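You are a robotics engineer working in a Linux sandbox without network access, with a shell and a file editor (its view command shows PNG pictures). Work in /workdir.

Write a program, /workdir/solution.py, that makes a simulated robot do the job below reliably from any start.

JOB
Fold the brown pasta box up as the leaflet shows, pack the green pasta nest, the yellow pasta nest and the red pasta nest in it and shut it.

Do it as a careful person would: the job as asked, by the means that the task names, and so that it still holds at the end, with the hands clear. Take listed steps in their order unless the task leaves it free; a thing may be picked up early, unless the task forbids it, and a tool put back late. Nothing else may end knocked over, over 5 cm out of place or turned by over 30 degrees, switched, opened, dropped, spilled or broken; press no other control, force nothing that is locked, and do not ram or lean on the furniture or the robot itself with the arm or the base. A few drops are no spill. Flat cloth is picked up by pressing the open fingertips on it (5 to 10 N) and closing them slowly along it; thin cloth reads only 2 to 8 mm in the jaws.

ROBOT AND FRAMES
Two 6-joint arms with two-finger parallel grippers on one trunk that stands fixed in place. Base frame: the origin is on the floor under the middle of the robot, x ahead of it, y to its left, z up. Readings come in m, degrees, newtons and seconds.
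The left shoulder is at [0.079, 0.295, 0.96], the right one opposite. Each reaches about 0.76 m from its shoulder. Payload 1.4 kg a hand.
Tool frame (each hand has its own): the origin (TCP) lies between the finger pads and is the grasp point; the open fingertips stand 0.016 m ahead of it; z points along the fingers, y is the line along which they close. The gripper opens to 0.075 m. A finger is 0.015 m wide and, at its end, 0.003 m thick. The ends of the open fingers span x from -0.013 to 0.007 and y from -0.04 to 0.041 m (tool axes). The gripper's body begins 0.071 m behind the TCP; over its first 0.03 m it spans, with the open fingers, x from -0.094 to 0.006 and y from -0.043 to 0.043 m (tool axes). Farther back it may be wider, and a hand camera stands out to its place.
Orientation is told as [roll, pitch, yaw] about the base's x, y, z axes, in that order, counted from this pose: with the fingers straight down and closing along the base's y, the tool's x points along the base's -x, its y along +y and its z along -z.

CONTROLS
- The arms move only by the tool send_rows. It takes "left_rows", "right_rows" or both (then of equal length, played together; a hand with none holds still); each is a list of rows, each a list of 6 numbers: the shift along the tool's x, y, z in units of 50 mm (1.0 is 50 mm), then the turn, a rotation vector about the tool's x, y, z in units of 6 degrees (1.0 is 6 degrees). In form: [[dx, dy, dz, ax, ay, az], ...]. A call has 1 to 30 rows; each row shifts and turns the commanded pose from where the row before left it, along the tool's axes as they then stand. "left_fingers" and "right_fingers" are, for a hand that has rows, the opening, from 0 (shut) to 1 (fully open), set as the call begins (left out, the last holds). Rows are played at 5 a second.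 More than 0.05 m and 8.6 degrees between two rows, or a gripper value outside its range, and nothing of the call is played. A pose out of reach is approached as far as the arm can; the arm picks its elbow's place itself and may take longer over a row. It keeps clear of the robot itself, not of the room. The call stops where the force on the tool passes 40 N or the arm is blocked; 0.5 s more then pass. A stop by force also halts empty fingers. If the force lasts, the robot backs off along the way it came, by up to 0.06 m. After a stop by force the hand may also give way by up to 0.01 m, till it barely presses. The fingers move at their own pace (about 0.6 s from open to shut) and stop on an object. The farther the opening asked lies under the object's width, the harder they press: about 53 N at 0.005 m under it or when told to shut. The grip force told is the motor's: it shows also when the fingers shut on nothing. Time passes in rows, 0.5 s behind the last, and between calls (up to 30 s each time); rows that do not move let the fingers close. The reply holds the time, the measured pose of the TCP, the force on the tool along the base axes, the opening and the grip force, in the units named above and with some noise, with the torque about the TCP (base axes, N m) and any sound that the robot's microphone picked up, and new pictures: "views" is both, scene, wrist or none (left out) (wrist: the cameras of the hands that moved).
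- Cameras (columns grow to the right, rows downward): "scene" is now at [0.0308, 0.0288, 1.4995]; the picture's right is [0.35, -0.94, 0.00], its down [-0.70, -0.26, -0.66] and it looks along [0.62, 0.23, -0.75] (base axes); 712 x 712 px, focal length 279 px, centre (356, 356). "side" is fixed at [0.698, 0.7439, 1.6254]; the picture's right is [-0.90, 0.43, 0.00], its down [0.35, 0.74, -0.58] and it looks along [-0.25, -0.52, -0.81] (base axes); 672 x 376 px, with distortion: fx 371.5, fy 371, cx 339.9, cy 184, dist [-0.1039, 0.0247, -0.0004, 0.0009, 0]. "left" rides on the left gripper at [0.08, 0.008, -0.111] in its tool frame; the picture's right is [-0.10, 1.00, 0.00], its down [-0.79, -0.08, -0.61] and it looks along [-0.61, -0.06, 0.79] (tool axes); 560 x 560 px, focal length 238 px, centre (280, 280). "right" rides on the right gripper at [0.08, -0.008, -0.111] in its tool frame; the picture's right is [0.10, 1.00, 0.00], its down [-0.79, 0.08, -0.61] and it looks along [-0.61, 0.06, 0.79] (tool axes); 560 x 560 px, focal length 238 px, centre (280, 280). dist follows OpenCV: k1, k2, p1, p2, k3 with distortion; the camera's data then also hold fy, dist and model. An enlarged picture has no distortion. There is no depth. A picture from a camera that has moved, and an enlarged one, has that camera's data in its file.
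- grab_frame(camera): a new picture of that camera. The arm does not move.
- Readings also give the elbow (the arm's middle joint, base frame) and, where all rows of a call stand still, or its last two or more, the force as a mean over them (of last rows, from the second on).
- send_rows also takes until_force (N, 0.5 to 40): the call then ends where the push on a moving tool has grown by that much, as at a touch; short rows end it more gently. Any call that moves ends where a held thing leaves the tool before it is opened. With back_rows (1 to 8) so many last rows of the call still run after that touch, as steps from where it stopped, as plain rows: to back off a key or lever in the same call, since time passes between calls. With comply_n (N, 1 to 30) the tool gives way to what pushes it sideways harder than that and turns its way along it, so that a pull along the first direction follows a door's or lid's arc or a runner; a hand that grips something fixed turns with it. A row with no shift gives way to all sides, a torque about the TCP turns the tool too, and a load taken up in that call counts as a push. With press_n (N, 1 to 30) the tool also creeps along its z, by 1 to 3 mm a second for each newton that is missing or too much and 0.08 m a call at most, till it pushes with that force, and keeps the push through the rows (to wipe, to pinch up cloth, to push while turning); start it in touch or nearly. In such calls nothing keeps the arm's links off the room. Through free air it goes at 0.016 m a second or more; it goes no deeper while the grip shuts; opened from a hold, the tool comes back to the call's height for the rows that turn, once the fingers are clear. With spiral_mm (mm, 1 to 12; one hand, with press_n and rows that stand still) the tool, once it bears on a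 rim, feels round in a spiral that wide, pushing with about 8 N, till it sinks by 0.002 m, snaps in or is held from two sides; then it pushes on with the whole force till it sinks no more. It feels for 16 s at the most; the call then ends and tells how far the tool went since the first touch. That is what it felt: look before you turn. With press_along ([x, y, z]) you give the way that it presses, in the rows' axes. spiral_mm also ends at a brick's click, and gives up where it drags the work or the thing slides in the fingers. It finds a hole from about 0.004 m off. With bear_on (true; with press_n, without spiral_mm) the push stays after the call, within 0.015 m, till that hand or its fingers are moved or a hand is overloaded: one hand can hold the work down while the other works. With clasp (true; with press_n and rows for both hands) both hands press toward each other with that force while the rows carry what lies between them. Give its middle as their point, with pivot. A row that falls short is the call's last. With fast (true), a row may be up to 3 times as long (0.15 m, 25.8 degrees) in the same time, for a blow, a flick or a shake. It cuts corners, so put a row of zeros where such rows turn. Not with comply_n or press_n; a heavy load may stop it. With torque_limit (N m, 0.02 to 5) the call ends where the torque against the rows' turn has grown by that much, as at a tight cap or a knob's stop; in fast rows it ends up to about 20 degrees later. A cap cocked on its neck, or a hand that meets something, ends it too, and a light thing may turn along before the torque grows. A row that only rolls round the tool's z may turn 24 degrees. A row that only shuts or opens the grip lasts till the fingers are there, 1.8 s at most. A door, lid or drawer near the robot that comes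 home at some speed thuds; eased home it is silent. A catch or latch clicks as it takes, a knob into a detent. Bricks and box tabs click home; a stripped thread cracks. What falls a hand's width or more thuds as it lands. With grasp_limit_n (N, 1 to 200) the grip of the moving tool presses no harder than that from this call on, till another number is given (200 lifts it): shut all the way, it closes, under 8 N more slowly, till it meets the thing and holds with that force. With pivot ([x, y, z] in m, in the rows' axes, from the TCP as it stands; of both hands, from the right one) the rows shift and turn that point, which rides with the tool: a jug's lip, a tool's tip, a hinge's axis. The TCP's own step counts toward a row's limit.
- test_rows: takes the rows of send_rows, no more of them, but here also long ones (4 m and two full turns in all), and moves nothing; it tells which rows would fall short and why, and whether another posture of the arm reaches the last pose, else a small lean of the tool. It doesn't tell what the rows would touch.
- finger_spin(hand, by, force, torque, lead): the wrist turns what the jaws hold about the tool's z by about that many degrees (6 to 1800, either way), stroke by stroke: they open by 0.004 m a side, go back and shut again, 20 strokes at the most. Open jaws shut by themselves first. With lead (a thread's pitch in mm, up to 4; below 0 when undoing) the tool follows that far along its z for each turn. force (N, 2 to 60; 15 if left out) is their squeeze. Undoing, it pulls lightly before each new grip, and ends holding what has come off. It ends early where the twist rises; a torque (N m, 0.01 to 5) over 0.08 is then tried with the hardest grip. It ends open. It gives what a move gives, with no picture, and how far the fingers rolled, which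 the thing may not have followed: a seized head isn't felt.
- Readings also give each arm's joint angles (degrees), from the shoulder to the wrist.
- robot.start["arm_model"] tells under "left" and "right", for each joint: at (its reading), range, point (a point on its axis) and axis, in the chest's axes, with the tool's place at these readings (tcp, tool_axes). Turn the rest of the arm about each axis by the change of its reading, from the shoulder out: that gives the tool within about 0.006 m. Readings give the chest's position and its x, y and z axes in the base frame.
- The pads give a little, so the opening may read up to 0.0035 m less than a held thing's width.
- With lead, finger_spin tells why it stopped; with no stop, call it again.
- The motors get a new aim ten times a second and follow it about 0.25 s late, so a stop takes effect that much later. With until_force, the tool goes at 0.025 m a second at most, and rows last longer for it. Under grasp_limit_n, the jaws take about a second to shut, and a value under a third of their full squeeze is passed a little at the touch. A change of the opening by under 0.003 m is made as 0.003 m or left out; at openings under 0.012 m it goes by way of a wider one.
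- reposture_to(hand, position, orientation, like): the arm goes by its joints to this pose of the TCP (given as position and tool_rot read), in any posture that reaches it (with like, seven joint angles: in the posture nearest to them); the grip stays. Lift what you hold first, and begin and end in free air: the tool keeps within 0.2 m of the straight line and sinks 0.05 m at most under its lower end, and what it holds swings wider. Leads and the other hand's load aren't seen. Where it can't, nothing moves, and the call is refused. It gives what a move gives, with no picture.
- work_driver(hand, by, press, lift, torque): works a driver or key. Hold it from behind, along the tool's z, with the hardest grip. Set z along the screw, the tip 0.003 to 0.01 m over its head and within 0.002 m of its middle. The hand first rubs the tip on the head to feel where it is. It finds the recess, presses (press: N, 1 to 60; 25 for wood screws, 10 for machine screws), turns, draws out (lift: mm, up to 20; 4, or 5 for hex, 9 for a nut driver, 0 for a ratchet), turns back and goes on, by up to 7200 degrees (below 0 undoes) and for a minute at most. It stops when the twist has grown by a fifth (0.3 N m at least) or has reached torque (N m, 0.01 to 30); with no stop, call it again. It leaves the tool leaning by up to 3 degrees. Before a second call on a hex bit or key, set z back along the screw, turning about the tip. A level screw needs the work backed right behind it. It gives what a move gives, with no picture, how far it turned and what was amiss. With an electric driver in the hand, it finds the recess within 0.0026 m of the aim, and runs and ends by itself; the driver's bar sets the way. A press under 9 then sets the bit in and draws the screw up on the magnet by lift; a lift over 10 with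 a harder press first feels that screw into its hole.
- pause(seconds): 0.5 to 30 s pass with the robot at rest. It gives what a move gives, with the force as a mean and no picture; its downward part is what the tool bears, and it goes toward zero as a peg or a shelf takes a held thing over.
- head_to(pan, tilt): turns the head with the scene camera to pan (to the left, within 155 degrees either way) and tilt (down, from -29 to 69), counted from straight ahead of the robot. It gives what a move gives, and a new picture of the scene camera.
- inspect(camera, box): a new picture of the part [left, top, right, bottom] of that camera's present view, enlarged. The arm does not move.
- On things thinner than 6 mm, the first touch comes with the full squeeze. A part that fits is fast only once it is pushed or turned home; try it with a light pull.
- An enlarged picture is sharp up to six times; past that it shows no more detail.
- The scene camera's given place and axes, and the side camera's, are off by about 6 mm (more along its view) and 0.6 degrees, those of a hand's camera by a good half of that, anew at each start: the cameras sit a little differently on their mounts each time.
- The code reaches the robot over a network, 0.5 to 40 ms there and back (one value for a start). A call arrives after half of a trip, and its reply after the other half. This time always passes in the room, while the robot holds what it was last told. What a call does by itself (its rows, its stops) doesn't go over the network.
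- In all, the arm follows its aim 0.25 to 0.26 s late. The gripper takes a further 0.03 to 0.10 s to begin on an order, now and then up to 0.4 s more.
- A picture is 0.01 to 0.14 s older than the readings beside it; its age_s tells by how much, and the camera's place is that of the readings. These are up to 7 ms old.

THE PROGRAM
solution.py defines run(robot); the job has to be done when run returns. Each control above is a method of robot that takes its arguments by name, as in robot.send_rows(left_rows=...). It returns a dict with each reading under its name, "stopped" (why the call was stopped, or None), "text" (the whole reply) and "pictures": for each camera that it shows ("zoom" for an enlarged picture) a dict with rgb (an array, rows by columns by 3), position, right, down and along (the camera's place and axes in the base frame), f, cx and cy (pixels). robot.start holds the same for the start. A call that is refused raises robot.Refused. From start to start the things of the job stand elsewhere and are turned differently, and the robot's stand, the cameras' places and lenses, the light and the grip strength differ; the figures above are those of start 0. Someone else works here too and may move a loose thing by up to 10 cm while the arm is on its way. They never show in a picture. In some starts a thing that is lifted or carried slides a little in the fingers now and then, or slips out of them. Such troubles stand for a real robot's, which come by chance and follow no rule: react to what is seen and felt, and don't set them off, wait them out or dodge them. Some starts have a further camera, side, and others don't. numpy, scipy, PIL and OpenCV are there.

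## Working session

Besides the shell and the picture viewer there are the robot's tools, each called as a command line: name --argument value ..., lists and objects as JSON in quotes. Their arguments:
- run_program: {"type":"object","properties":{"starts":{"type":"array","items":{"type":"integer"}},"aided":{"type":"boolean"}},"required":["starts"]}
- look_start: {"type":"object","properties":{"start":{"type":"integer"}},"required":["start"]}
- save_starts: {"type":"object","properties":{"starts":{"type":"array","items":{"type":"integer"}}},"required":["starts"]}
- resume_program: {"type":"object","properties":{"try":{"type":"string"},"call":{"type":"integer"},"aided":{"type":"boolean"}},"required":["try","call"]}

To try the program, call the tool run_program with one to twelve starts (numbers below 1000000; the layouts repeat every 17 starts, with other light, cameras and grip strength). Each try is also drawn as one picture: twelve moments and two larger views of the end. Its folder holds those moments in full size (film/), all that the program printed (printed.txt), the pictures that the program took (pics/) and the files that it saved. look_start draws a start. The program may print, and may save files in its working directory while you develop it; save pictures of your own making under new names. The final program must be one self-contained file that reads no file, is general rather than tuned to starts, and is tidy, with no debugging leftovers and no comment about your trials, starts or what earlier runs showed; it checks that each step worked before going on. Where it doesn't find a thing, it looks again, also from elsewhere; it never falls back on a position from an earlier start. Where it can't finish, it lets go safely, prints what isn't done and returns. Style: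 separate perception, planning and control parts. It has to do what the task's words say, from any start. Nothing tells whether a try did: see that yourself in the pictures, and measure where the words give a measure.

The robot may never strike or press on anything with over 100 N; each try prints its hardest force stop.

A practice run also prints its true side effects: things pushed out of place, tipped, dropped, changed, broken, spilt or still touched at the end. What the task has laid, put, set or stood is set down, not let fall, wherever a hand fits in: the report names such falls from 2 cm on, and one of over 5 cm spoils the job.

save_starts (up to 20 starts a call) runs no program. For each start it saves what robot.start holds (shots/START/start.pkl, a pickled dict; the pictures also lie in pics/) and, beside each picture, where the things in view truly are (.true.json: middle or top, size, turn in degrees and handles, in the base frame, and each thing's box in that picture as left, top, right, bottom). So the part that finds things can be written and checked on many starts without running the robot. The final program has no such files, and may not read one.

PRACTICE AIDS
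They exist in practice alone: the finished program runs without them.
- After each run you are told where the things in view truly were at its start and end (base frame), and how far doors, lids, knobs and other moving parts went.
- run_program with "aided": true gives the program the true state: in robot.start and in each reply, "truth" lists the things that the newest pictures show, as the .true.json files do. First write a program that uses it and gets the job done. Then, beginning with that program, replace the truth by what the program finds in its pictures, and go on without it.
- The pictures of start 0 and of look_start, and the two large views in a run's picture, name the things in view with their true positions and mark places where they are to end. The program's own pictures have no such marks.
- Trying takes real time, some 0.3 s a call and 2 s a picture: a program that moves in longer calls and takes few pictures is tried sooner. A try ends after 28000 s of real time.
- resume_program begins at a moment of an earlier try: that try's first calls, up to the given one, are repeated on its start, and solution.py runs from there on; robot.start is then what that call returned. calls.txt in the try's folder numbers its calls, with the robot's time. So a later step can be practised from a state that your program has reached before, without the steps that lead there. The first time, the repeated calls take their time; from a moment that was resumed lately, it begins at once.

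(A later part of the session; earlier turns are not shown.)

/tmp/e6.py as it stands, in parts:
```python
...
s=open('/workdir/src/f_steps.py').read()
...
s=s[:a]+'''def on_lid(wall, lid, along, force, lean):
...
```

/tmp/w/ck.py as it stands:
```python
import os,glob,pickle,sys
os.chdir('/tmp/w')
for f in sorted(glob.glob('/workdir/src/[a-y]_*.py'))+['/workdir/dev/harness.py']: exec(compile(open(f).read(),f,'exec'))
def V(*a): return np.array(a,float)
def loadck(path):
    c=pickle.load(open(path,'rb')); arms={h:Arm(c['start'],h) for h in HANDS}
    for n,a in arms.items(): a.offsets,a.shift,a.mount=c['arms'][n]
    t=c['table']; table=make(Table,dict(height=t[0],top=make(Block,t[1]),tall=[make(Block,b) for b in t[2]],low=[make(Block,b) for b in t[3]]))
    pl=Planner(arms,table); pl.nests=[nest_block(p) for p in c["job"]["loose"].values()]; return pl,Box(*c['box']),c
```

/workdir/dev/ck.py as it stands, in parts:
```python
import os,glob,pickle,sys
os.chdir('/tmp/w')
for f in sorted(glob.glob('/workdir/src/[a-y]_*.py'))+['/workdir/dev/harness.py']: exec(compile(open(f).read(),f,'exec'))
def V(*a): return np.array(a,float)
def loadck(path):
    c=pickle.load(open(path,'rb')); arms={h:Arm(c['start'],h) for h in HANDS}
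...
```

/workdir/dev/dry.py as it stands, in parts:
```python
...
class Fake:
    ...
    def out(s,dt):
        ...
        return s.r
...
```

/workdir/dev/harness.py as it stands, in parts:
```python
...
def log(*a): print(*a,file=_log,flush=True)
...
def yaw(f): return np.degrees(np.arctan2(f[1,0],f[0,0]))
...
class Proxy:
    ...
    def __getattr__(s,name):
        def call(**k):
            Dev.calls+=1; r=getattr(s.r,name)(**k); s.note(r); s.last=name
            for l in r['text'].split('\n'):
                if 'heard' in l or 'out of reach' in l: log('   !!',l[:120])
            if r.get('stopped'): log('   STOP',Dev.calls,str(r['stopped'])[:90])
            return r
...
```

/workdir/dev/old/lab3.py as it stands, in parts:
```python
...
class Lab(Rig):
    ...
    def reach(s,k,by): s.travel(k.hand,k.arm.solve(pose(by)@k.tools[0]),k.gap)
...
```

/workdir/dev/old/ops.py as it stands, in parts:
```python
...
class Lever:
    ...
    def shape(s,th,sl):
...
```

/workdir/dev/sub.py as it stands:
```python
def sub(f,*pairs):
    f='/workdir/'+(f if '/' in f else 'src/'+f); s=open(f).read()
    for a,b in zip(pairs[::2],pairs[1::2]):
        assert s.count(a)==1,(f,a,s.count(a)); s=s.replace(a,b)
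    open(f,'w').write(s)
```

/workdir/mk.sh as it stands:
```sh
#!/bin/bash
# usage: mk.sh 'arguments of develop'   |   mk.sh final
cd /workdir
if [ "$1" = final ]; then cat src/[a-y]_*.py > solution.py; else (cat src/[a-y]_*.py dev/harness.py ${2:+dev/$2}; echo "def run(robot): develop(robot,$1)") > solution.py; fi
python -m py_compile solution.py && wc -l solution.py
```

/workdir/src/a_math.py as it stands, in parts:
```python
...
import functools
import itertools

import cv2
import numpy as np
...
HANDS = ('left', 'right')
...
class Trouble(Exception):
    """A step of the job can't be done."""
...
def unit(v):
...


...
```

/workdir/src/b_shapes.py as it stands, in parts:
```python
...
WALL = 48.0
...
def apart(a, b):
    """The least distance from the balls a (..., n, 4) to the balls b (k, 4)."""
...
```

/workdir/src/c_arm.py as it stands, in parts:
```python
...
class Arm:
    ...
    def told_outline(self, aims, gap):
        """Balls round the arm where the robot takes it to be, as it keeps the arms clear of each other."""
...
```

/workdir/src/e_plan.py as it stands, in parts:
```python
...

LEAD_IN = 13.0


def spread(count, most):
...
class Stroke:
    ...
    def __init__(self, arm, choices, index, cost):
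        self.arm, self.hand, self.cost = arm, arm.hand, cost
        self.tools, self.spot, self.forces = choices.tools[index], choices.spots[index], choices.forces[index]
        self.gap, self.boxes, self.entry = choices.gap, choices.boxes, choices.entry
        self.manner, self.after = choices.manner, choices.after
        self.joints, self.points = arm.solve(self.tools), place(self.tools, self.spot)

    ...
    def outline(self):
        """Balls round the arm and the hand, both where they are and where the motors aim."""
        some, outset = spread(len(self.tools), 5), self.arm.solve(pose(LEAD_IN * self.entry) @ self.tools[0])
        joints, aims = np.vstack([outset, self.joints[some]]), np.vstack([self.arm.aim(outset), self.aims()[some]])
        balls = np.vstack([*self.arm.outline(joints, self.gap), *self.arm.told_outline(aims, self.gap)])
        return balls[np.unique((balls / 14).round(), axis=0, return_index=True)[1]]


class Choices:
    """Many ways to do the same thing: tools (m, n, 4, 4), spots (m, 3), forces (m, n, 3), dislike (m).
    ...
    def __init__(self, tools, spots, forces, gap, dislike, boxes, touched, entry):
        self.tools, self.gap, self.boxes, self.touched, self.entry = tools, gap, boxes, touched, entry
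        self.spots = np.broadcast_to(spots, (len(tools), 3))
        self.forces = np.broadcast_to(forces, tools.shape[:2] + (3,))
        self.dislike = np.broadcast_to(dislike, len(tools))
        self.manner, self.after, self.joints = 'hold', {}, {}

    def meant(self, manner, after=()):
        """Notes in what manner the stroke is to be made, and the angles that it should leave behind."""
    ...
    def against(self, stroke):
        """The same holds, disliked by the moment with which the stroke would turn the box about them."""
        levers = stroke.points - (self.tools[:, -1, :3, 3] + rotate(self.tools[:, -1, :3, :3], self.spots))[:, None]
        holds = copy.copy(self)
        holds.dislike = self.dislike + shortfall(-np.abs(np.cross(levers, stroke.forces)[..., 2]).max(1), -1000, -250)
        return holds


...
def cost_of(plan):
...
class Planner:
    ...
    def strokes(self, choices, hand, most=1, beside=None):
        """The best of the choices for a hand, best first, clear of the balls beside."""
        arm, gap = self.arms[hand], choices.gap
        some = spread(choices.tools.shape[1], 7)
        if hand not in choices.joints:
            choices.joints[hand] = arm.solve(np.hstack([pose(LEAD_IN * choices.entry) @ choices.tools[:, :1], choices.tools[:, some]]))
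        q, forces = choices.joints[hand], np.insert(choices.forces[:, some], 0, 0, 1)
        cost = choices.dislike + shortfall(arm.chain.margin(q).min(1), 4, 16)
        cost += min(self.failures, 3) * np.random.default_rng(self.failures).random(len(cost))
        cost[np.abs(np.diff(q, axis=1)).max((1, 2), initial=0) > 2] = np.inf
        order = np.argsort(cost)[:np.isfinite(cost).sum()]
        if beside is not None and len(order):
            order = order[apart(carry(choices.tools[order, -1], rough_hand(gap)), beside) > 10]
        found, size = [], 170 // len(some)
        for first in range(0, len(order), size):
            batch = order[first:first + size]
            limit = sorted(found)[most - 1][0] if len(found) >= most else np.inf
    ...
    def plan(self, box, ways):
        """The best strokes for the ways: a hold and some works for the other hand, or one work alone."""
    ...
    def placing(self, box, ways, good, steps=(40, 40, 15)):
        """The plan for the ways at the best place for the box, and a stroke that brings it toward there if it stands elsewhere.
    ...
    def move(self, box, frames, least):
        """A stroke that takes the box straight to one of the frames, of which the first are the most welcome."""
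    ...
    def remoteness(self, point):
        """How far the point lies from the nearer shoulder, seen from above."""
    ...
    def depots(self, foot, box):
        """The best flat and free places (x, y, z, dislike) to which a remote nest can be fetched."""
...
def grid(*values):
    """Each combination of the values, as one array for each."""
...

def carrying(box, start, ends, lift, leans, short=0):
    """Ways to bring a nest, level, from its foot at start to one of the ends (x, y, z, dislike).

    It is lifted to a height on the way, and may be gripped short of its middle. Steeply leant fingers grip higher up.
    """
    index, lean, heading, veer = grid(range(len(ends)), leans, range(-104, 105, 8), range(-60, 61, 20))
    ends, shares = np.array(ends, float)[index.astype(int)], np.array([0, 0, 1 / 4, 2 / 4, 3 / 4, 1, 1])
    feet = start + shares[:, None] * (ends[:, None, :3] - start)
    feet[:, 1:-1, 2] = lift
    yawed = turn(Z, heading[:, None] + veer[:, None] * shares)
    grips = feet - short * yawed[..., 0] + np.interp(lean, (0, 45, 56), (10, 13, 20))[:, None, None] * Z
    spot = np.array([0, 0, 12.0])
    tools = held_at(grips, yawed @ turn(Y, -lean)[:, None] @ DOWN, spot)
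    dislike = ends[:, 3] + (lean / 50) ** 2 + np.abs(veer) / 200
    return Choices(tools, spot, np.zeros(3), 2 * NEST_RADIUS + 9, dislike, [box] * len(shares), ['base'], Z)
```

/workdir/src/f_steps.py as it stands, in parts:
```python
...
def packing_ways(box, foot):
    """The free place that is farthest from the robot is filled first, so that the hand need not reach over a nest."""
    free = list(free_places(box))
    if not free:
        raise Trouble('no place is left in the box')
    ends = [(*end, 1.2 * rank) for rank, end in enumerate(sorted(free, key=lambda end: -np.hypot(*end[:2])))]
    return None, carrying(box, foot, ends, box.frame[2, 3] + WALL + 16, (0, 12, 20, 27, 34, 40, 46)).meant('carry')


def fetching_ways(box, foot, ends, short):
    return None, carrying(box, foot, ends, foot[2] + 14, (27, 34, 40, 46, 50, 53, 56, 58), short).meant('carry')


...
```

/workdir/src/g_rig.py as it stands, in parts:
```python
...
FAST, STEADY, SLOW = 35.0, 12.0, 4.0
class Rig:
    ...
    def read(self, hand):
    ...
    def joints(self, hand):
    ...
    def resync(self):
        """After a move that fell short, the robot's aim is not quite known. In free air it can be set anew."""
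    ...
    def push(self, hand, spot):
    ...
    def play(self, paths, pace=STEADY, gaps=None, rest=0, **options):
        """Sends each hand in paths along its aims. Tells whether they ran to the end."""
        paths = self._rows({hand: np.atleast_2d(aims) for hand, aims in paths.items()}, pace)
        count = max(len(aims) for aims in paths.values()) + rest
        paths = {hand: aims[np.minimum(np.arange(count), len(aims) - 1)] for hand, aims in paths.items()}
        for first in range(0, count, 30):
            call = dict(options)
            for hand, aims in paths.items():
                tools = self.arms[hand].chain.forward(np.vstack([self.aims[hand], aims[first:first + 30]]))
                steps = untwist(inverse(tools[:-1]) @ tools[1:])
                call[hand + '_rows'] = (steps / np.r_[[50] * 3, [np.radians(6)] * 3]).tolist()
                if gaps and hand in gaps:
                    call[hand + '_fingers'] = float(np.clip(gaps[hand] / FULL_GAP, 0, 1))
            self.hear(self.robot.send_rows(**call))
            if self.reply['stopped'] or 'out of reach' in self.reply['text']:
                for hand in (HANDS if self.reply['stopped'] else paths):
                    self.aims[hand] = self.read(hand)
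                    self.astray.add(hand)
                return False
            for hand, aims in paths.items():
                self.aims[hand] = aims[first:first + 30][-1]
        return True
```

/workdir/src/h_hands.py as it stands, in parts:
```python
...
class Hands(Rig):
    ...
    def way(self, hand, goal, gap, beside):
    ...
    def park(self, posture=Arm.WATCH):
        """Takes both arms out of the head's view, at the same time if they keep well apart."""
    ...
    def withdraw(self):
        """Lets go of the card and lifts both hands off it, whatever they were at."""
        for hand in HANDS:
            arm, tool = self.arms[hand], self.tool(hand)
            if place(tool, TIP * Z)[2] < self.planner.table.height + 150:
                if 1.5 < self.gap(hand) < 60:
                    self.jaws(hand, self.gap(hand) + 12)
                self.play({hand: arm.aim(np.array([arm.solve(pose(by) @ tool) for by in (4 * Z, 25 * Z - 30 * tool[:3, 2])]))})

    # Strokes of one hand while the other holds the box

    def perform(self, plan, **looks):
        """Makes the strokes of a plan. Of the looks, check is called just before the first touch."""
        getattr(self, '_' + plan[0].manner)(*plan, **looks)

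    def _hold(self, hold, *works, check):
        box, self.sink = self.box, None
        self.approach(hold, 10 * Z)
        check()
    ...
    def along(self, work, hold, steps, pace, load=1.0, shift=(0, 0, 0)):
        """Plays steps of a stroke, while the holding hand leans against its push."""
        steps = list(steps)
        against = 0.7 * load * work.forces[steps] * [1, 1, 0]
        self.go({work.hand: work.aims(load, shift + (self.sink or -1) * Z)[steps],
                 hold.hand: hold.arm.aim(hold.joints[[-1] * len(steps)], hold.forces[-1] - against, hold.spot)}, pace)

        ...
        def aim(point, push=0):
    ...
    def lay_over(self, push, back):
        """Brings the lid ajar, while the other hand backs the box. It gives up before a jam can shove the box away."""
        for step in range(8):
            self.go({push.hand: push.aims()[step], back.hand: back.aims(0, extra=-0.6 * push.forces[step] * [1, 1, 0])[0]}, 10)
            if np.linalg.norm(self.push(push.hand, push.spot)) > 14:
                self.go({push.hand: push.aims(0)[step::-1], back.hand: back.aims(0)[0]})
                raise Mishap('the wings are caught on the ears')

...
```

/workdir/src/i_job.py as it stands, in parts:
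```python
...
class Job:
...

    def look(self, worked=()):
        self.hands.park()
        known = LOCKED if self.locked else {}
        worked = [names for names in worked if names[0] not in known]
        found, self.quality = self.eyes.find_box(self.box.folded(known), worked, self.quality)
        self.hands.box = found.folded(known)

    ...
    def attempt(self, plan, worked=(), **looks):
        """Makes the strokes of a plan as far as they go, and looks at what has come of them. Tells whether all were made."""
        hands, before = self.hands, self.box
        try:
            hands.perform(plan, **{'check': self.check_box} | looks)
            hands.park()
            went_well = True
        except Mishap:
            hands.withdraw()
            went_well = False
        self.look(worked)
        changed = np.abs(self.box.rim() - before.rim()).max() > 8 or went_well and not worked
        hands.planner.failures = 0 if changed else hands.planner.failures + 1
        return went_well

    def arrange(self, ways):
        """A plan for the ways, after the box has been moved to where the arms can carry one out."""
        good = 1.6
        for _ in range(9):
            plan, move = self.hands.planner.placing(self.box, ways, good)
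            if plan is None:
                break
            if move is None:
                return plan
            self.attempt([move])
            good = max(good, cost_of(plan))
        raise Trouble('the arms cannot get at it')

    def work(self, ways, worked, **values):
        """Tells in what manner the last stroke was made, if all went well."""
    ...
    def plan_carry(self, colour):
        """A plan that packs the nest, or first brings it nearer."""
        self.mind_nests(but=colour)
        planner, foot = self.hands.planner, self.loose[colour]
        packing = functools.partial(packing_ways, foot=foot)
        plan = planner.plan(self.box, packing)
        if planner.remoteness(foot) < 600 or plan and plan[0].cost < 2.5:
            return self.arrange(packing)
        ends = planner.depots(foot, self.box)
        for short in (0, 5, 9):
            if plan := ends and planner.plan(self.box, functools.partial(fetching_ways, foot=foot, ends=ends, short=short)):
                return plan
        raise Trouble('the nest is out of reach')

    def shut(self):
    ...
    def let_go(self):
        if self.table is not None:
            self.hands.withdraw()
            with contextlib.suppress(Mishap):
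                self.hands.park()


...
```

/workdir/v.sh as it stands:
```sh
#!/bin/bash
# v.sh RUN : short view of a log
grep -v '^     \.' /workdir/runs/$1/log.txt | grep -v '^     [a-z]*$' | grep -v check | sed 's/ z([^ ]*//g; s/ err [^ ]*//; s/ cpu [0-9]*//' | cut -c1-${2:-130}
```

View /tmp/g.png

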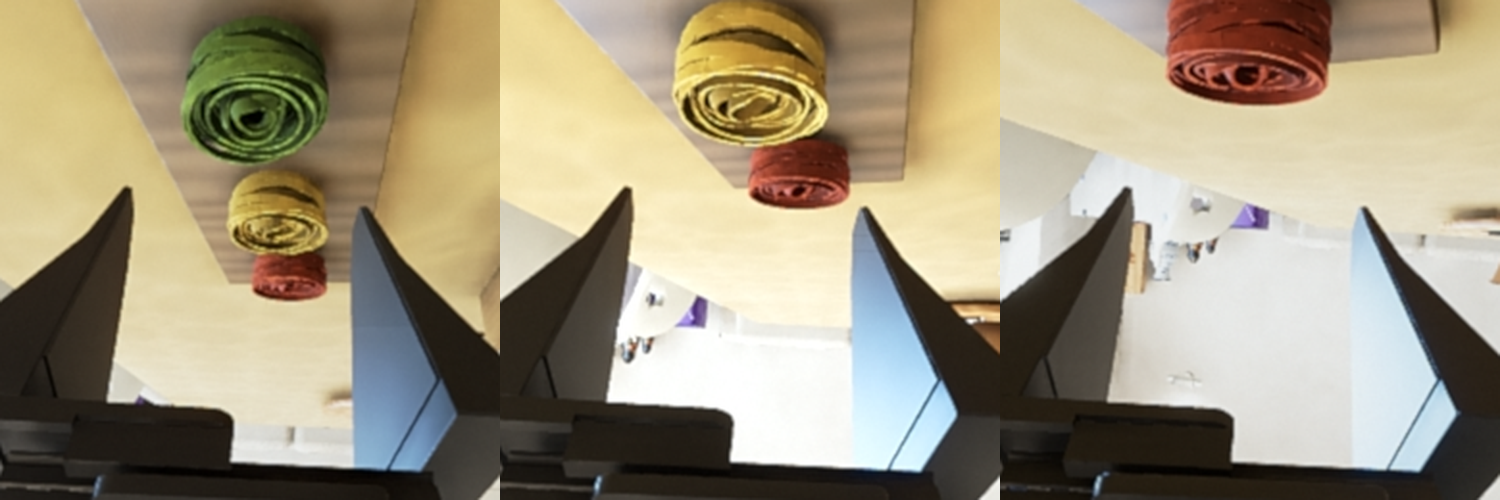

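```bash
cd /workdir; cp -r src /tmp/src_070; head -20 src/a_math.py; cat > /tmp/a2.py <<'P'
exec(open('/workdir/dev/ck.py').read())
for run,ck,ways in (('070_start15',41,functools.partial(side_ways,name='left side',top=140)),('070_start37',41,functools.partial(side_ways,name='left side',top=140))):
    pl,box,c=loadck(f'/workdir/runs/{run}/ck/{ck}.pkl')
    t=time.time(); plan,move=pl.placing(box,ways,1.6); hold,*works=plan
    print(run,[round(s.cost,1) for s in plan],move and (move.boxes[-1].frame[:2,3],move.cost),round(time.time()-t))
    for w in works:
        ag=0.7*w.forces*[1,1,0]; ha=hold.arm.aim(hold.joints[[-1]*len(ag)],hold.forces[-1]-ag,hold.spot)
        print('  ',w.manner,np.array([apart(w.arm.told_outline(a,0),hold.arm.told_outline(b,0)) for a,b in zip(w.aims(),ha)]).round())
P
python /tmp/a2.py
python - <<'P'
exec(open('/workdir/dev/sub.py').read())
sub('e_plan.py',"LEAD_IN = 13.0\n","LEAD_IN = 13.0\nCOUNTER = -0.7 * np.array([1, 1, 0])\n",
"self.manner, self.after = choices.manner, choices.after\n","self.manner, self.after, self.strain = choices.manner, choices.after, choices.strain\n",
"""        joints, aims = np.vstack([outset, self.joints[some]]), np.vstack([self.arm.aim(outset), self.aims()[some]])
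        balls = np.vstack([*self.arm.outline(joints, self.gap), *self.arm.told_outline(aims, self.gap)])
""","""        aims = np.vstack([self.arm.aim(outset), self.aims()[some], self.aims(extra=self.strain)[-1]])
        balls = np.vstack([*self.arm.outline(np.vstack([outset, self.joints[some]]), self.gap), *self.arm.told_outline(aims, self.gap)])
""",
"self.manner, self.after, self.joints = 'hold', {}, {}","self.manner, self.after, self.joints, self.strain = 'hold', {}, {}, np.zeros(3)",
'''"""The same holds, disliked by the moment with which the stroke would turn the box about them."""''','''"""The same holds, strained against the stroke's push, and disliked by the moment with which it would turn the box."""''',
"""        holds = copy.copy(self)
""","""        holds = copy.copy(self)
        holds.strain = max(COUNTER * stroke.forces, key=np.linalg.norm)
""",
"""np.insert(choices.forces[:, some], 0, 0, 1)
""","""np.insert(choices.forces[:, some], 0, 0, 1)
        forces[:, -1] += choices.strain
""",
'''def carrying(box, start, ends, lift, leans, short=0):
    """Ways to bring a nest, level, from its foot at start to one of the ends (x, y, z, dislike).

    It is lifted to a height on the way, and may be gripped short of its middle. Steeply leant fingers grip higher up.
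    """
    index, lean, heading, veer = grid(range(len(ends)), leans, range(-104, 105, 8), range(-60, 61, 20))
''','''def carrying(box, start, ends, lift, holds, short=0):
    """Ways to bring a nest, level, from its foot at start to one of the ends (x, y, z, dislike).

    It is lifted to a height on the way. It is held with one of the holds (lean, height), and perhaps short of its middle.
    """
    index, hold, heading, veer = grid(range(len(ends)), range(len(holds)), range(-104, 105, 8), range(-60, 61, 20))
    lean, height = np.array(holds, float)[hold.astype(int)].T
''',
"np.interp(lean, (0, 45, 56), (10, 13, 20))[:, None, None] * Z","height[:, None, None] * Z",
"(lean / 50) ** 2 + np.abs(veer) / 200\n    return Choices(tools, spot,","(lean / 50) ** 2 + np.abs(veer) / 200 + np.maximum(height - 13, 0) / 6\n    return Choices(tools, spot,")
sub('f_steps.py',"""    return None, carrying(box, foot, ends, box.frame[2, 3] + WALL + 16, (0, 12, 20, 27, 34, 40, 46)).meant('carry')
""","""    holds = [(lean, 10 + lean / 15) for lean in (0, 12, 20, 27, 34, 40, 46)]
    return None, carrying(box, foot, ends, box.frame[2, 3] + WALL + 16, holds).meant('carry')
""","""def fetching_ways(box, foot, ends, short):
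    return None, carrying(box, foot, ends, foot[2] + 14, (27, 34, 40, 46, 50, 53, 56, 58), short).meant('carry')
""",'''def fetching_ways(box, foot, depots, short):
    """A remote nest is reached with steeply leant fingers. They may have to grip it high up, for the camera hangs under them."""
    holds = [(lean, 12) for lean in (34, 40, 46, 50, 53)] + [(53, 16), (56, 14), (56, 17), (58, 17), (58, 20)]
    return None, carrying(box, foot, depots(foot, box) or [(*foot, np.inf)], foot[2] + 14, holds, short).meant('carry')
''')
sub('i_job.py',"""        ends = planner.depots(foot, self.box)
        for short in (0, 5, 9):
            if plan := ends and planner.plan(self.box, functools.partial(fetching_ways, foot=foot, ends=ends, short=short)):
                return plan
        raise Trouble('the nest is out of reach')
""","""        for short in (0, 6, 11):
            fetching = functools.partial(fetching_ways, foot=foot, depots=planner.depots, short=short)
            if plan := planner.plan(self.box, fetching):
                return plan
        return self.arrange(fetching)
""")
sub('h_hands.py',"""        against = 0.7 * load * work.forces[steps] * [1, 1, 0]
""","""        against = COUNTER * load * work.forces[steps]
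""","hold.forces[-1] - against","hold.forces[-1] + against","extra=-0.6 * push.forces[step] * [1, 1, 0])","extra=0.85 * COUNTER * push.forces[step])")
sub('g_rig.py',"""            if self.reply['stopped'] or 'out of reach' in self.reply['text']:
                for hand in (HANDS if self.reply['stopped'] else paths):
                    self.aims[hand] = self.read(hand)
                    self.astray.add(hand)
                return False
            for hand, aims in paths.items():
                self.aims[hand] = aims[first:first + 30][-1]
        return True
""","""            if not self.keep_track({hand: aims[first:first + 30] for hand, aims in paths.items()}, loaded=pace < FAST):
                return False
        return True

    def keep_track(self, played, loaded):
        \"\"\"Notes where a call has left the aims, and tells whether it ran to its end.

        A stop sets them to where the hands stand. A row that falls short is the call's last.
        \"\"\"
        short = {hand: int(row) for hand, row in re.findall(r'(left|right) hand out of reach.*?row (\\d+)', self.reply['text'])}
        for hand, aims in played.items():
            aims = [self.aims[hand], *aims][:min(short.values(), default=len(aims)) + 1]
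            self.aims[hand] = aims[-1] if hand not in short else aims[-2] if loaded else self.read(hand)
        self.astray |= set(short)
        if self.reply['stopped']:
            self.aims, self.astray = {hand: self.read(hand) for hand in HANDS}, set(HANDS)
        return not (short or self.reply['stopped'])
""")
sub('a_math.py',"import itertools\n","import itertools\nimport re\n")
P
python /tmp/a2.py; grep -rh 'out of reach' runs/0*/log.txt | grep '!!' | sed 's/[0-9.]\+/N/g' | sort | uniq -c | sort -rn | head; cat dev/dry.py
```

```text
"""Folds a pasta box from its flat blank, packs three pasta nests in it and shuts it.

Lengths are in mm, angles in degrees (joint angles in radians) and forces in N.
"""
import contextlib
import copy
import functools
import itertools

import cv2
import numpy as np
from scipy.ndimage import maximum_filter
from scipy.optimize import least_squares
from scipy.sparse import csr_matrix
from scipy.sparse.csgraph import dijkstra
from scipy.spatial import KDTree
from scipy.spatial.distance import cdist
from scipy.spatial.transform import Rotation

HANDS = ('left', 'right')
070_start15 [np.float64(2.3), np.float64(0.1), np.float64(0.1), np.float64(0.1)] None 0
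   nudge [-1.  0.  1.  1.  2.  2.  3.  3.]
   push [72. 58. 57. 50. 46. 42. 41. 44.]
   set [96. 87. 73. 59. 51. 46. 43. 45.]
070_start37 [np.float64(2.2), np.float64(0.0), np.float64(0.1), np.float64(0.1)] None 1
   nudge [4. 6. 6. 7. 7. 8. 7. 3.]
   push [70. 55. 54. 52. 52. 48. 46. 49.]
   set [101.  92.  79.  64.  55.  49.  46.  46.]
070_start15 [np.float64(1.2), np.float64(0.2), np.float64(0.0), np.float64(0.1)] (array([428.3, 171.8]), np.float64(0.008264462809917356)) 1
   nudge [36. 42. 43. 43. 43. 43. 40. 36.]
   push [84. 66. 61. 54. 51. 47. 44. 43.]
   set [125. 119. 102.  85.  75.  70.  69.  70.]
070_start37 [np.float64(1.6), np.float64(0.1), np.float64(0.0), np.float64(0.1)] (array([442. , 174.4]), np.float64(0.008264462809917356)) 3
   nudge [42. 47. 50. 50. 50. 50. 47. 43.]
   push [81. 63. 58. 52. 48. 45. 42. 41.]
   set [102.  97.  88.  80.  72.  64.  57.  51.]
      7    !! left hand out of reach, approached as far as the arm can: row N (row N: the arm would meet the other arm; short by N
      5    !! left hand out of reach, approached as far as the arm can: row N (row N: the arm would meet the robot's body; short by 
      2    !! right hand out of reach, approached as far as the arm can: row N (row N: the arm would meet the robot's body; short by N
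      2    !! right hand out of reach, approached as far as the arm can: row N (row N: the arm would meet the other arm; short by N
      2    !! right hand out of reach, approached as far as the arm can: row N (row N: joint N at its end (N is at the shoulder); sh
      1    !! right hand out of reach, approached as far as the arm can: row N (row N: the arm can't take that pose from this posture;
"""Kinematic dry run: dry.py N... (layouts)"""
import os,sys,glob,pickle; os.makedirs(d:=f'/tmp/dry{sys.argv[1]}',exist_ok=True); os.chdir(d)
for f in sorted(glob.glob('/workdir/src/[a-y]_*.py'))+['/workdir/dev/harness.py']+os.environ.get('X','').split(): exec(compile(open(f).read(),f,'exec'))
L=pickle.load(open('/workdir/dev/layouts.pkl','rb'))
class Fake:
    Refused=KeyError
    def __init__(s,S): s.start=S; s.r=dict(S,stopped=None,text=''); s.a={h:Arm(S,h) for h in HANDS}; s.T={h:s.a[h].read_pose(S) for h in HANDS}
    def out(s,dt):
        s.r=dict(s.r,t=s.r['t']+dt)
        for h,T in s.T.items(): s.r[h+'_position']=T[:3,3]/1000; s.r[h+'_tool_rot']=Rotation.from_matrix(T[:3,:3]*[-1,1,-1]).as_euler('xyz',degrees=True)
        return s.r
    def send_rows(s,**k):
        for h in HANDS:
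            for r in k.get(h+'_rows',[]):
                assert np.linalg.norm(r[:3])<=1 and np.linalg.norm(r[3:])*6<8.6,r
                s.T[h]=s.T[h]@twist(np.array(r)*np.r_[[50]*3,[np.radians(6)]*3]); n=len(k[h+'_rows'])
            if h+'_fingers' in k: s.r[h+'_finger_gap']=max(k[h+'_fingers']*0.075,0.054*(k['grasp_limit_n']==6))
        return s.out(0.5+0.2*n)
    def pause(s,seconds): return s.out(seconds)
def prepare(j):
    h=j.hands; h.go({k:Arm.REST for k in HANDS},FAST); h.box,j.table,n=L[N]; h.planner=Planner(h.arms,j.table); j.loose={c:p-24*Z for c,p in n.items()}; j.mind_nests()
    for hand in HANDS:
        for q in h.planner.lookouts(hand,j.box,8,h.outline(other(hand))): h.travel(hand,q,FULL_GAP)
        h.park(Arm.REST)
Job.prepare=prepare; Job.check_box=lambda j:None; Job.gauge_flap=lambda j,h:0; Rig.resync=lambda s:None; Job.check_nest=lambda j,*a:np.zeros(3); Job.look_for_nests=lambda j:j.mind_nests()
Eyes.find_box=lambda e,box,*a:(box.folded({n:np.float64(v) for n,v in box.angles.items()}),0.4); Rig.push=lambda *a:np.zeros(3); checkpoint=lambda j:None
@wrap(Hands,'perform')
def _(s,old,plan,**k):
    keep=Arm.STIFFNESS,Arm.GIVE; Arm.STIFFNESS=keep[0]*1e3; Arm.GIVE=keep[1]*0
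    try: old()
    finally: Arm.STIFFNESS,Arm.GIVE=keep
    if plan[-1].manner=='roll': s.clicks=2
    if plan[0].manner=='carry':
        j=Dev.job; c=min(j.loose,key=lambda c:np.linalg.norm(j.loose[c]-plan[0].points[0])); p=plan[0].points[-1].copy(); p[2]=j.table.floor(p); j.loose[c]=p
        if in_box(s.box,p): del j.loose[c]; s.box=s.box.holding(s.box.nests|{c:place(inverse(s.box.frame),p)[:2]})
for N in map(int,sys.argv[1:]):
    _log=open(f'/tmp/dry{N}.txt','w'); Dev.step=Dev.calls=0; t=time.time(); develop(Fake(pickle.load(open(f'/workdir/shots/{N}/start.pkl','rb'))),**eval('dict(%s)'%os.environ.get('A','')))
    ls=open(f'/tmp/dry{N}.txt').read().split('\n'); step=''
    print(N,f'calls {Dev.calls} real {time.time()-t:.0f}',end=': ')
    for i,l in enumerate(ls):
        if l.startswith('=='): step=l.split(' t=')[0][3:]
        if 'MISHAP' in l or 'TROUBLE' in l or 'DONE' in l or 'withdraw' in l: print(f'[{step}]',l.strip(),end='; ')
        if 'CRASH' in l: print('\n'.join([x for x in ls[i:] if x.strip(' ^~')][-3:]))
    print(flush=True)
```

```bash
cd /workdir; sed -n '48,53p' runs/070_start15/calls.txt; sed -n '48,50p;54,59p' runs/070_start37/calls.txt; sed -n '343,347p' runs/070_start6/calls.txt; python - <<'P'
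exec(open('/workdir/dev/sub.py').read())
sub('dev/harness.py',"log('   !!',l[:120])","log('   !!',l[:120] if 'heard' in l else l[:300],len(k.get('left_rows',k.get('right_rows',[]))))")
P
```

```text
48 109.6 s send_rows
49 110.9 s send_rows
50 111.7 s send_rows
51 113.2 s send_rows
52 118.4 s send_rows
53 121.8 s send_rows
48 109.5 s send_rows
49 111.2 s send_rows
50 113.5 s send_rows
54 120.7 s send_rows
55 122.4 s send_rows
56 123.2 s send_rows
57 124.7 s send_rows
58 129.9 s send_rows
59 132.5 s send_rows
343 744.3 s send_rows
344 745.9 s send_rows
345 746.6 s send_rows
346 752.2 s send_rows
347 753.1 s reposture_to
```

```bash
cd /workdir; python - <<'P'
exec(open('/workdir/dev/sub.py').read())
sub('h_hands.py',"""    # Strokes of one hand while the other holds the box
""","""    def retreat(self):
        \"\"\"Gets the hands away from a stroke that has gone wrong, and parks them.\"\"\"
        for _ in range(3):
            self.withdraw()
            with contextlib.suppress(Mishap):
                return self.park()
            self.resync()
        raise Trouble('the arms find no way out')

    # Strokes of one hand while the other holds the box
""")
sub('i_job.py',"""    def look(self, worked=()):
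        self.hands.park()
""","""    def look(self, worked=()):
""","""            hands.withdraw()
            went_well = False
""","""            hands.retreat()
            went_well = False
""","""            self.hands.withdraw()
            with contextlib.suppress(Mishap):
                self.hands.park()
""","""            with contextlib.suppress(Trouble):
                self.hands.retreat()
""")
P
grep -n "self.look(\|j.look(" src/* dev/x*.py dev/harness.py
cat > /tmp/a3.py <<'P'
exec(open('/workdir/dev/ck.py').read())
for run in ('070_start16','070_start7','070_start10','070_start13','070_start6'):
    ck=[l for l in open(f'/workdir/runs/{run}/log.txt').read().split('== 15')[0].split('\n') if 'NESTS' in l][-1].split('#')[1].split()[0]
    pl,box,c=loadck(f'/workdir/runs/{run}/ck/{ck}.pkl')
    foot=c['job']['loose']['red']; pl.nests=[]; t=time.time(); move=None
    for short in (0,6,11):
        f=functools.partial(fetching_ways,foot=foot,depots=pl.depots,short=short)
        if plan:=pl.plan(box,f): break
    else: plan,move=pl.placing(box,f,1.6)
    s=plan[0]; print(run,round(pl.remoteness(foot)),short,s.hand,round(s.cost,1),'lean',round(np.degrees(np.arccos(-s.tools[0,2,2]))),'h',round(s.points[0,2]-foot[2]),'elbow',np.degrees(s.joints[:,2].min()).round(),s.points[-1],move and (move.boxes[-1].frame[:2,3],yaw(move.boxes[-1].frame)),round(time.time()-t))
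P
python /tmp/a3.py
```

```text
src/i_job.py:115:        self.look(worked)
dev/x2.py:17:        j.look(); box=j.boxTraceback (most recent call last):
  File "/tmp/a3.py", line 9, in <module>
    else: plan,move=pl.placing(box,f,1.6)
                    ~~~~~~~~~~^^^^^^^^^^^
  File "/workdir/src/e_plan.py", line 203, in placing
    if toward := self.move(box, frames[path], least - 4):
                 ~~~~~~~~~^^^^^^^^^^^^^^^^^^^^^^^^^^^^^^
  File "/workdir/src/e_plan.py", line 213, in move
    for stroke in filter(None, map(self.single, moving_ways([box.at(each) for each in passed[::2]]))):
                  ~~~~~~^^^^^^^^^^^^^^^^^^^^^^^^^^^^^^^^^^^^^^^^^^^^^^^^^^^^^^^^^^^^^^^^^^^^^^^^^^^^^
  File "/workdir/src/e_plan.py", line 135, in single
    return min((s for hand in hands for s in self.strokes(choices, hand, 1, beside)), key=lambda s: s.cost, default=None)
  File "/workdir/src/e_plan.py", line 135, in <genexpr>
    return min((s for hand in hands for s in self.strokes(choices, hand, 1, beside)), key=lambda s: s.cost, default=None)
                                             ~~~~~~~~~~~~^^^^^^^^^^^^^^^^^^^^^^^^^^
  File "/workdir/src/e_plan.py", line 107, in strokes
    forces[:, -1] += choices.strain
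numpy._core._exceptions._UFuncOutputCastingError: Cannot cast ufunc 'add' output from dtype('float64') to dtype('int64') with casting rule 'same_kind'
```

```bash
cd /workdir; python - <<'P'
exec(open('/workdir/dev/sub.py').read())
sub('e_plan.py',"np.broadcast_to(forces, tools.shape[:2] + (3,))","np.broadcast_to(np.array(forces, float), tools.shape[:2] + (3,))")
P
python /tmp/a3.py
```

```text
070_start16 722 11 left 3.0 lean 56 h 14 elbow 37.0 [ 571.3 -105.9  769.9] (array([492.3, 152.8]), np.float64(44.28728073160173)) 322
070_start7 695 0 right 2.1 lean 53 h 12 elbow 42.0 [ 581.1 -131.2  770. ] None 1
070_start10 683 0 right 1.7 lean 50 h 12 elbow 44.0 [ 602.7 -174.6  768.6] None 1
070_start13 680 0 left 3.9 lean 58 h 17 elbow 35.0 [551.6 -32.8 772.5] None 1
070_start6 695 0 right 1.8 lean 50 h 12 elbow 48.0 [ 600.1 -161.9  769.2] None 1
```

```bash
cd /workdir; grep -A60 '== 16' runs/070_start13/log.txt | cut -c1-170 | head -34; for r in 2 7 6; do ./v.sh 070_start$r 190 | grep -A14 '== [56] ' | grep -v '^--' | sed 's/ q=.*cpu//; s/LOOK.*\]:/LOOK/' | awk '/== 7/{exit} {print}'; done
```

```text
== 16 shutting the lid t=1100
  PLAN lug:l0.2 z(0,-0,-100)x(-0,10,0) 474,128 35
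     lug
    check 0.31/0.37
     . 502 l -96,26,-3 F1,-0,-2 R2 g44 || 
     . 503 l -92,26,-5 F0,-1,1 R1 g2 || @474,128,49
     . 504 l -92,26,-5 F1,-0,-0 R5 g2 || @474,128,35
     . 505 l -92,28,-5 F0,-0,1 R5 g44 || 
     . 506 l -91,24,31 F-0,-1,2 R3 g44 || 
  LOOK #510 t=1120 q=0.39 l2/0.28 r8/0.39 @473,127,36 err -0.5,-0.5,0.2 [] cpu 2: L=89 R=89 lf=89 rf=89 lb=90 rb=90 F=88 T=80 I=100 B=41 D=7 P=54 lw=94 rw=93 stale lf rf 
  PLAN shut:l0.1 z(0,-77,-64)x(-10,-0,0) hold:r0.5 z(41,37,-83)x(-6,8,0) hold:r0.6 z(59,7,-81)x(-8,1,-6)
     shut
    check 0.35/0.39
     . 513 r 0,-81,34 F4,1,0 R13 || rw=93
     . 515 l -4,187,92 F1,14,8 R4 g75 | r 0,-81,34 F4,1,0 R3 || 
     . 516 l -4,187,92 F1,14,8 R4 g75 | r 0,-81,34 F4,1,0 R2 || 
  MISHAP the wings are caught on the ears
  withdraw
     . 517 l -6,205,132 F2,15,9 R2 g75 || 
     . 518 r -8,-91,85 F1,0,2 R7 || 
  LOOK #522 t=1142 q=0.39 l6/0.40 r9/0.38 @474,127,36 err -0.2,-0.8,0.2 [] cpu 4: L=89 R=89 lf=89 rf=89 lb=90 rb=90 F=89 T=79 I=100 B=41 D=7 P=54 lw=94 rw=93 stale lf rf 
  PLAN shut:l0.6 z(-21,-75,-63)x(-10,2,1) hold:r0.7 z(41,37,-83)x(-6,8,0) hold:r1.2 z(59,14,-80)x(-8,3,-5)
     shut
    check 0.36/0.39
     . 525 r 1,-82,33 F3,1,0 R11 || 
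     . 527 l -3,188,92 F4,7,5 R4 g75 | r 1,-82,33 F3,1,0 R7 || 
     . 528 l -1,140,122 F2,4,2 R3 g75 | r -0,-80,33 F2,1,1 R1 || B=57 D=9 @474,127,35
     . 529 l -2,108,125 F2,5,3 R3 g75 | r 1,-76,34 F1,1,1 R1 || B=70 D=10 @476,124,35
     . 530 l -2,78,121 F2,4,3 R2 g75 | r 0,-76,34 F1,2,0 R4 || B=83 D=12 @477,124,35
     . 531 l -2,55,114 F2,2,1 R4 g75 | r 2,-75,38 F3,3,-0 R9 || B=90 D=19
     . 532 l -3,40,107 F2,2,-0 R4 g75 | r 2,-75,37 F2,3,1 R7 || D=33
     . 533 l -2,28,96 F3,3,1 R6 g75 | r 3,-76,38 F3,3,0 R9 || D=47
     . 534 l -1,21,86 F2,2,-1 R6 g75 | r -0,-75,33 F1,2,1 R6 || D=58
    lid plan -83,112 seen -87,104 true -89,107 q=0.35
== 5 the left back ear t=257
  PLAN lug:l0.0 445,180 75
  LOOK L=78 R=75 lf=77 rf=77 lb=-1 rb=-1 stale lf F T I
  PLAN hold:l0.1 push:r0.7 set:r0.3
  LOOK L=72 R=75 lf=76 rf=77 lb=93 rb=-1 stale lf F T I
== 6 the right back ear t=324
  PLAN hold:r1.6 push:l0.2
  LOOK L=72 R=79 lf=76 rf=77 lb=93 rb=41 stale lf F T I
  PLAN lug:l0.0 445,178 60
  LOOK L=79 R=78 lf=77 rf=77 lb=93 rb=41 stale lf F T I
  PLAN hold:r0.4 set:l1.1
  LOOK L=78 R=71 lf=77 rf=77 lb=93 rb=86 stale lf F T I
  PLAN hold:r0.3 set:l1.4
  LOOK L=78 R=71 lf=77 rf=77 lb=93 rb=92 stale lf F T I
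== 5 the left back ear t=289
  PLAN hold:r1.8 push:l0.2
  LOOK L=77 R=74 lf=77 rf=79 lb=41 rb=-1 stale lf F T I
  PLAN hold:l0.2 set:r1.3
  LOOK L=70 R=74 lf=77 rf=79 lb=87 rb=-1 stale lf F T I
  PLAN hold:r0.2 set:l0.1
  LOOK L=70 R=74 lf=77 rf=79 lb=96 rb=-1 stale lf F T I
== 6 the right back ear t=379
  PLAN hold:r1.8 push:l0.3
  LOOK L=70 R=75 lf=77 rf=79 lb=96 rb=39 stale lf F T I
  PLAN hold:r0.4 set:l0.9
  LOOK L=70 R=70 lf=77 rf=79 lb=96 rb=89 stale lf F T I
== 5 the left back ear t=285
  PLAN hold:r1.8 push:l0.3
  LOOK L=78 R=74 lf=78 rf=79 lb=39 rb=-1 stale lf F T I
  PLAN lug:l0.0 444,142 58
  LOOK L=79 R=74 lf=78 rf=79 lb=39 rb=-1 stale lf F T I
  PLAN hold:l0.7 set:r0.8
  LOOK L=73 R=74 lf=77 rf=79 lb=93 rb=-1 stale lf F T I
== 6 the right back ear t=363
  PLAN hold:r1.6 push:l0.1
  LOOK L=73 R=79 lf=78 rf=79 lb=93 rb=39 stale lf F T I
  PLAN hold:r0.4 set:l1.3
  LOOK L=73 R=72 lf=78 rf=79 lb=93 rb=88 stale lf F T I
  PLAN hold:r0.2 set:l0.8
  LOOK L=73 R=72 lf=78 rf=79 lb=93 rb=98 stale lf F T I
```

```bash
cd /workdir; grep -n -A14 ' shut$' runs/069_start32/log.txt | cut -c1-130 | tail -18; grep -h -A12 ' shut$' runs/070_start{2,6,7,10}/log.txt | grep '|.*|.*|' | sed 's/.* l [^F]*F\([^ ]*\) R\([0-9]*\).*/\1 R\2/' | tr '\n' ';'
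```

```text
90:     shut
91-    check 0.37/0.39
92-     . 687 r -2,-80,31 F-0,-1,1 R10 || 
93-     . 689 l 1,53,104 F-2,-17,-20 R27 g74 | r 1,-80,35 F1,10,0 R11 || lb=105 rb=104 B=66 D=60 rw=85 @546,69,46
94-    lid plan -73,96 seen -73,96 true -67,141 q=-0.10
95-     . 692 l 1,51,102 F1,-1,-10 R10 g75 || lb=108 rb=112 B=68 D=59 P=83 rw=84 @544,59,41
96-     . 693 r 8,-40,81 F-1,1,2 R11 | l 1,51,102 F1,-1,-10 R10 g75 || lb=109 P=102
97-     . 694 r 11,-35,86 F0,2,0 R11 | l 1,51,102 F2,-2,-9 R11 g75 || P=108
98-     . 695 r 11,-32,85 F-2,3,1 R13 | l 2,51,102 F2,-4,-10 R12 g75 || P=120
99-     . 696 r 12,-32,86 F2,6,-3 R13 | l 2,52,102 F1,-6,-10 R12 g74 || lb=108 P=122 rw=85
100-     . 697 r 15,-34,87 F5,8,-11 R23 | l 1,53,102 F1,-10,-14 R16 g74 || lb=107 rb=111 B=67 D=60
101-     . 698 r 23,-38,82 F5,10,-14 R27 | l 2,53,101 F1,-18,-19 R28 g74 || lb=108 rb=112 P=124
102-     . 699 r 27,-41,78 F4,11,-12 R27 | l 2,52,101 F1,-23,-25 R35 g74 || lb=110 rb=113 B=68 P=125
103-     . 700 r 27,-41,77 F4,11,-12 R26 | l 2,52,101 F1,-23,-24 R33 g74 || rb=114
104-   STOP 701 stopped in row 4 (left hand): the force on the tool passed its limit at 44 N (the readings
--
113:TROUBLE the lid does not stay shut
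114-  withdraw
1,12,6 R4;-0,-2,-2 R2;1,3,1 R2;0,1,0 R3;0,-1,0 R6;1,0,-0 R6;0,-0,-2 R5;1,4,-1 R4;-1,-7,-4 R2;-2,-6,-4 R4;-1,-5,-4 R5;-1,-5,-4 R5;-1,-6,-5 R6;-1,-6,-5 R6;-1,-3,-5 R6;-1,-4,-6 R5;0,-9,-3 R2;-1,-5,-3 R3;-1,-4,-3 R5;-1,-8,-5 R4;-1,-8,-5 R6;-0,-6,-4 R6;-1,-4,-5 R5;-1,-8,-8 R6;2,11,5 R2;0,5,1 R4;0,3,1 R4;-0,-1,-2 R5;0,-0,-1 R7;0,-3,-3 R5;1,-1,-3 R6;0,1,-3 R5;
```

```bash
cd /workdir; python - <<'P'
exec(open('/workdir/dev/sub.py').read())
sub('h_hands.py',"if np.linalg.norm(self.push(push.hand, push.spot)) > 14:","if self.push(push.hand, push.spot) @ unit(push.entry + Z) < -15:")
sub('e_plan.py',"np.maximum(height - 13, 0) / 6\n","np.maximum(height - 13, 0) / 6 + short / 9\n")
sub('i_job.py',"""        for short in (0, 6, 11):
            fetching = functools.partial(fetching_ways, foot=foot, depots=planner.depots, short=short)
            if plan := planner.plan(self.box, fetching):
                return plan
        return self.arrange(fetching)
""","""        fetchings = [functools.partial(fetching_ways, foot=foot, depots=planner.depots, short=short) for short in (11, 6, 0)]
        return self.arrange(min(fetchings, key=lambda ways: cost_of(planner.plan(self.box, ways))), good=4.0)
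""","""    def arrange(self, ways):
        \"\"\"A plan for the ways, after the box has been moved to where the arms can carry one out.\"\"\"
        good = 1.6
""","""    def arrange(self, ways, good=1.6):
        \"\"\"A plan for the ways, after the box has been moved to where the arms can carry one out.\"\"\"
""")
P
./mk.sh 'truth="big"'; (timeout 280 python dev/dry.py 15 3 > /tmp/dA.txt 2>&1 &  timeout 280 python dev/dry.py 16 4 > /tmp/dB.txt 2>&1; wait); cat /tmp/dA.txt /tmp/dB.txt
```

```text
2537 solution.py
15 calls 369 real 75: [16 shutting the lid] DONE t=848 cpu=74; 
3 calls 344 real 46: [16 shutting the lid] DONE t=773 cpu=119; 
16 calls 352 real 90: [16 shutting the lid] DONE t=777 cpu=90; 
4 calls 366 real 58: [16 shutting the lid] DONE t=803 cpu=148; 
```

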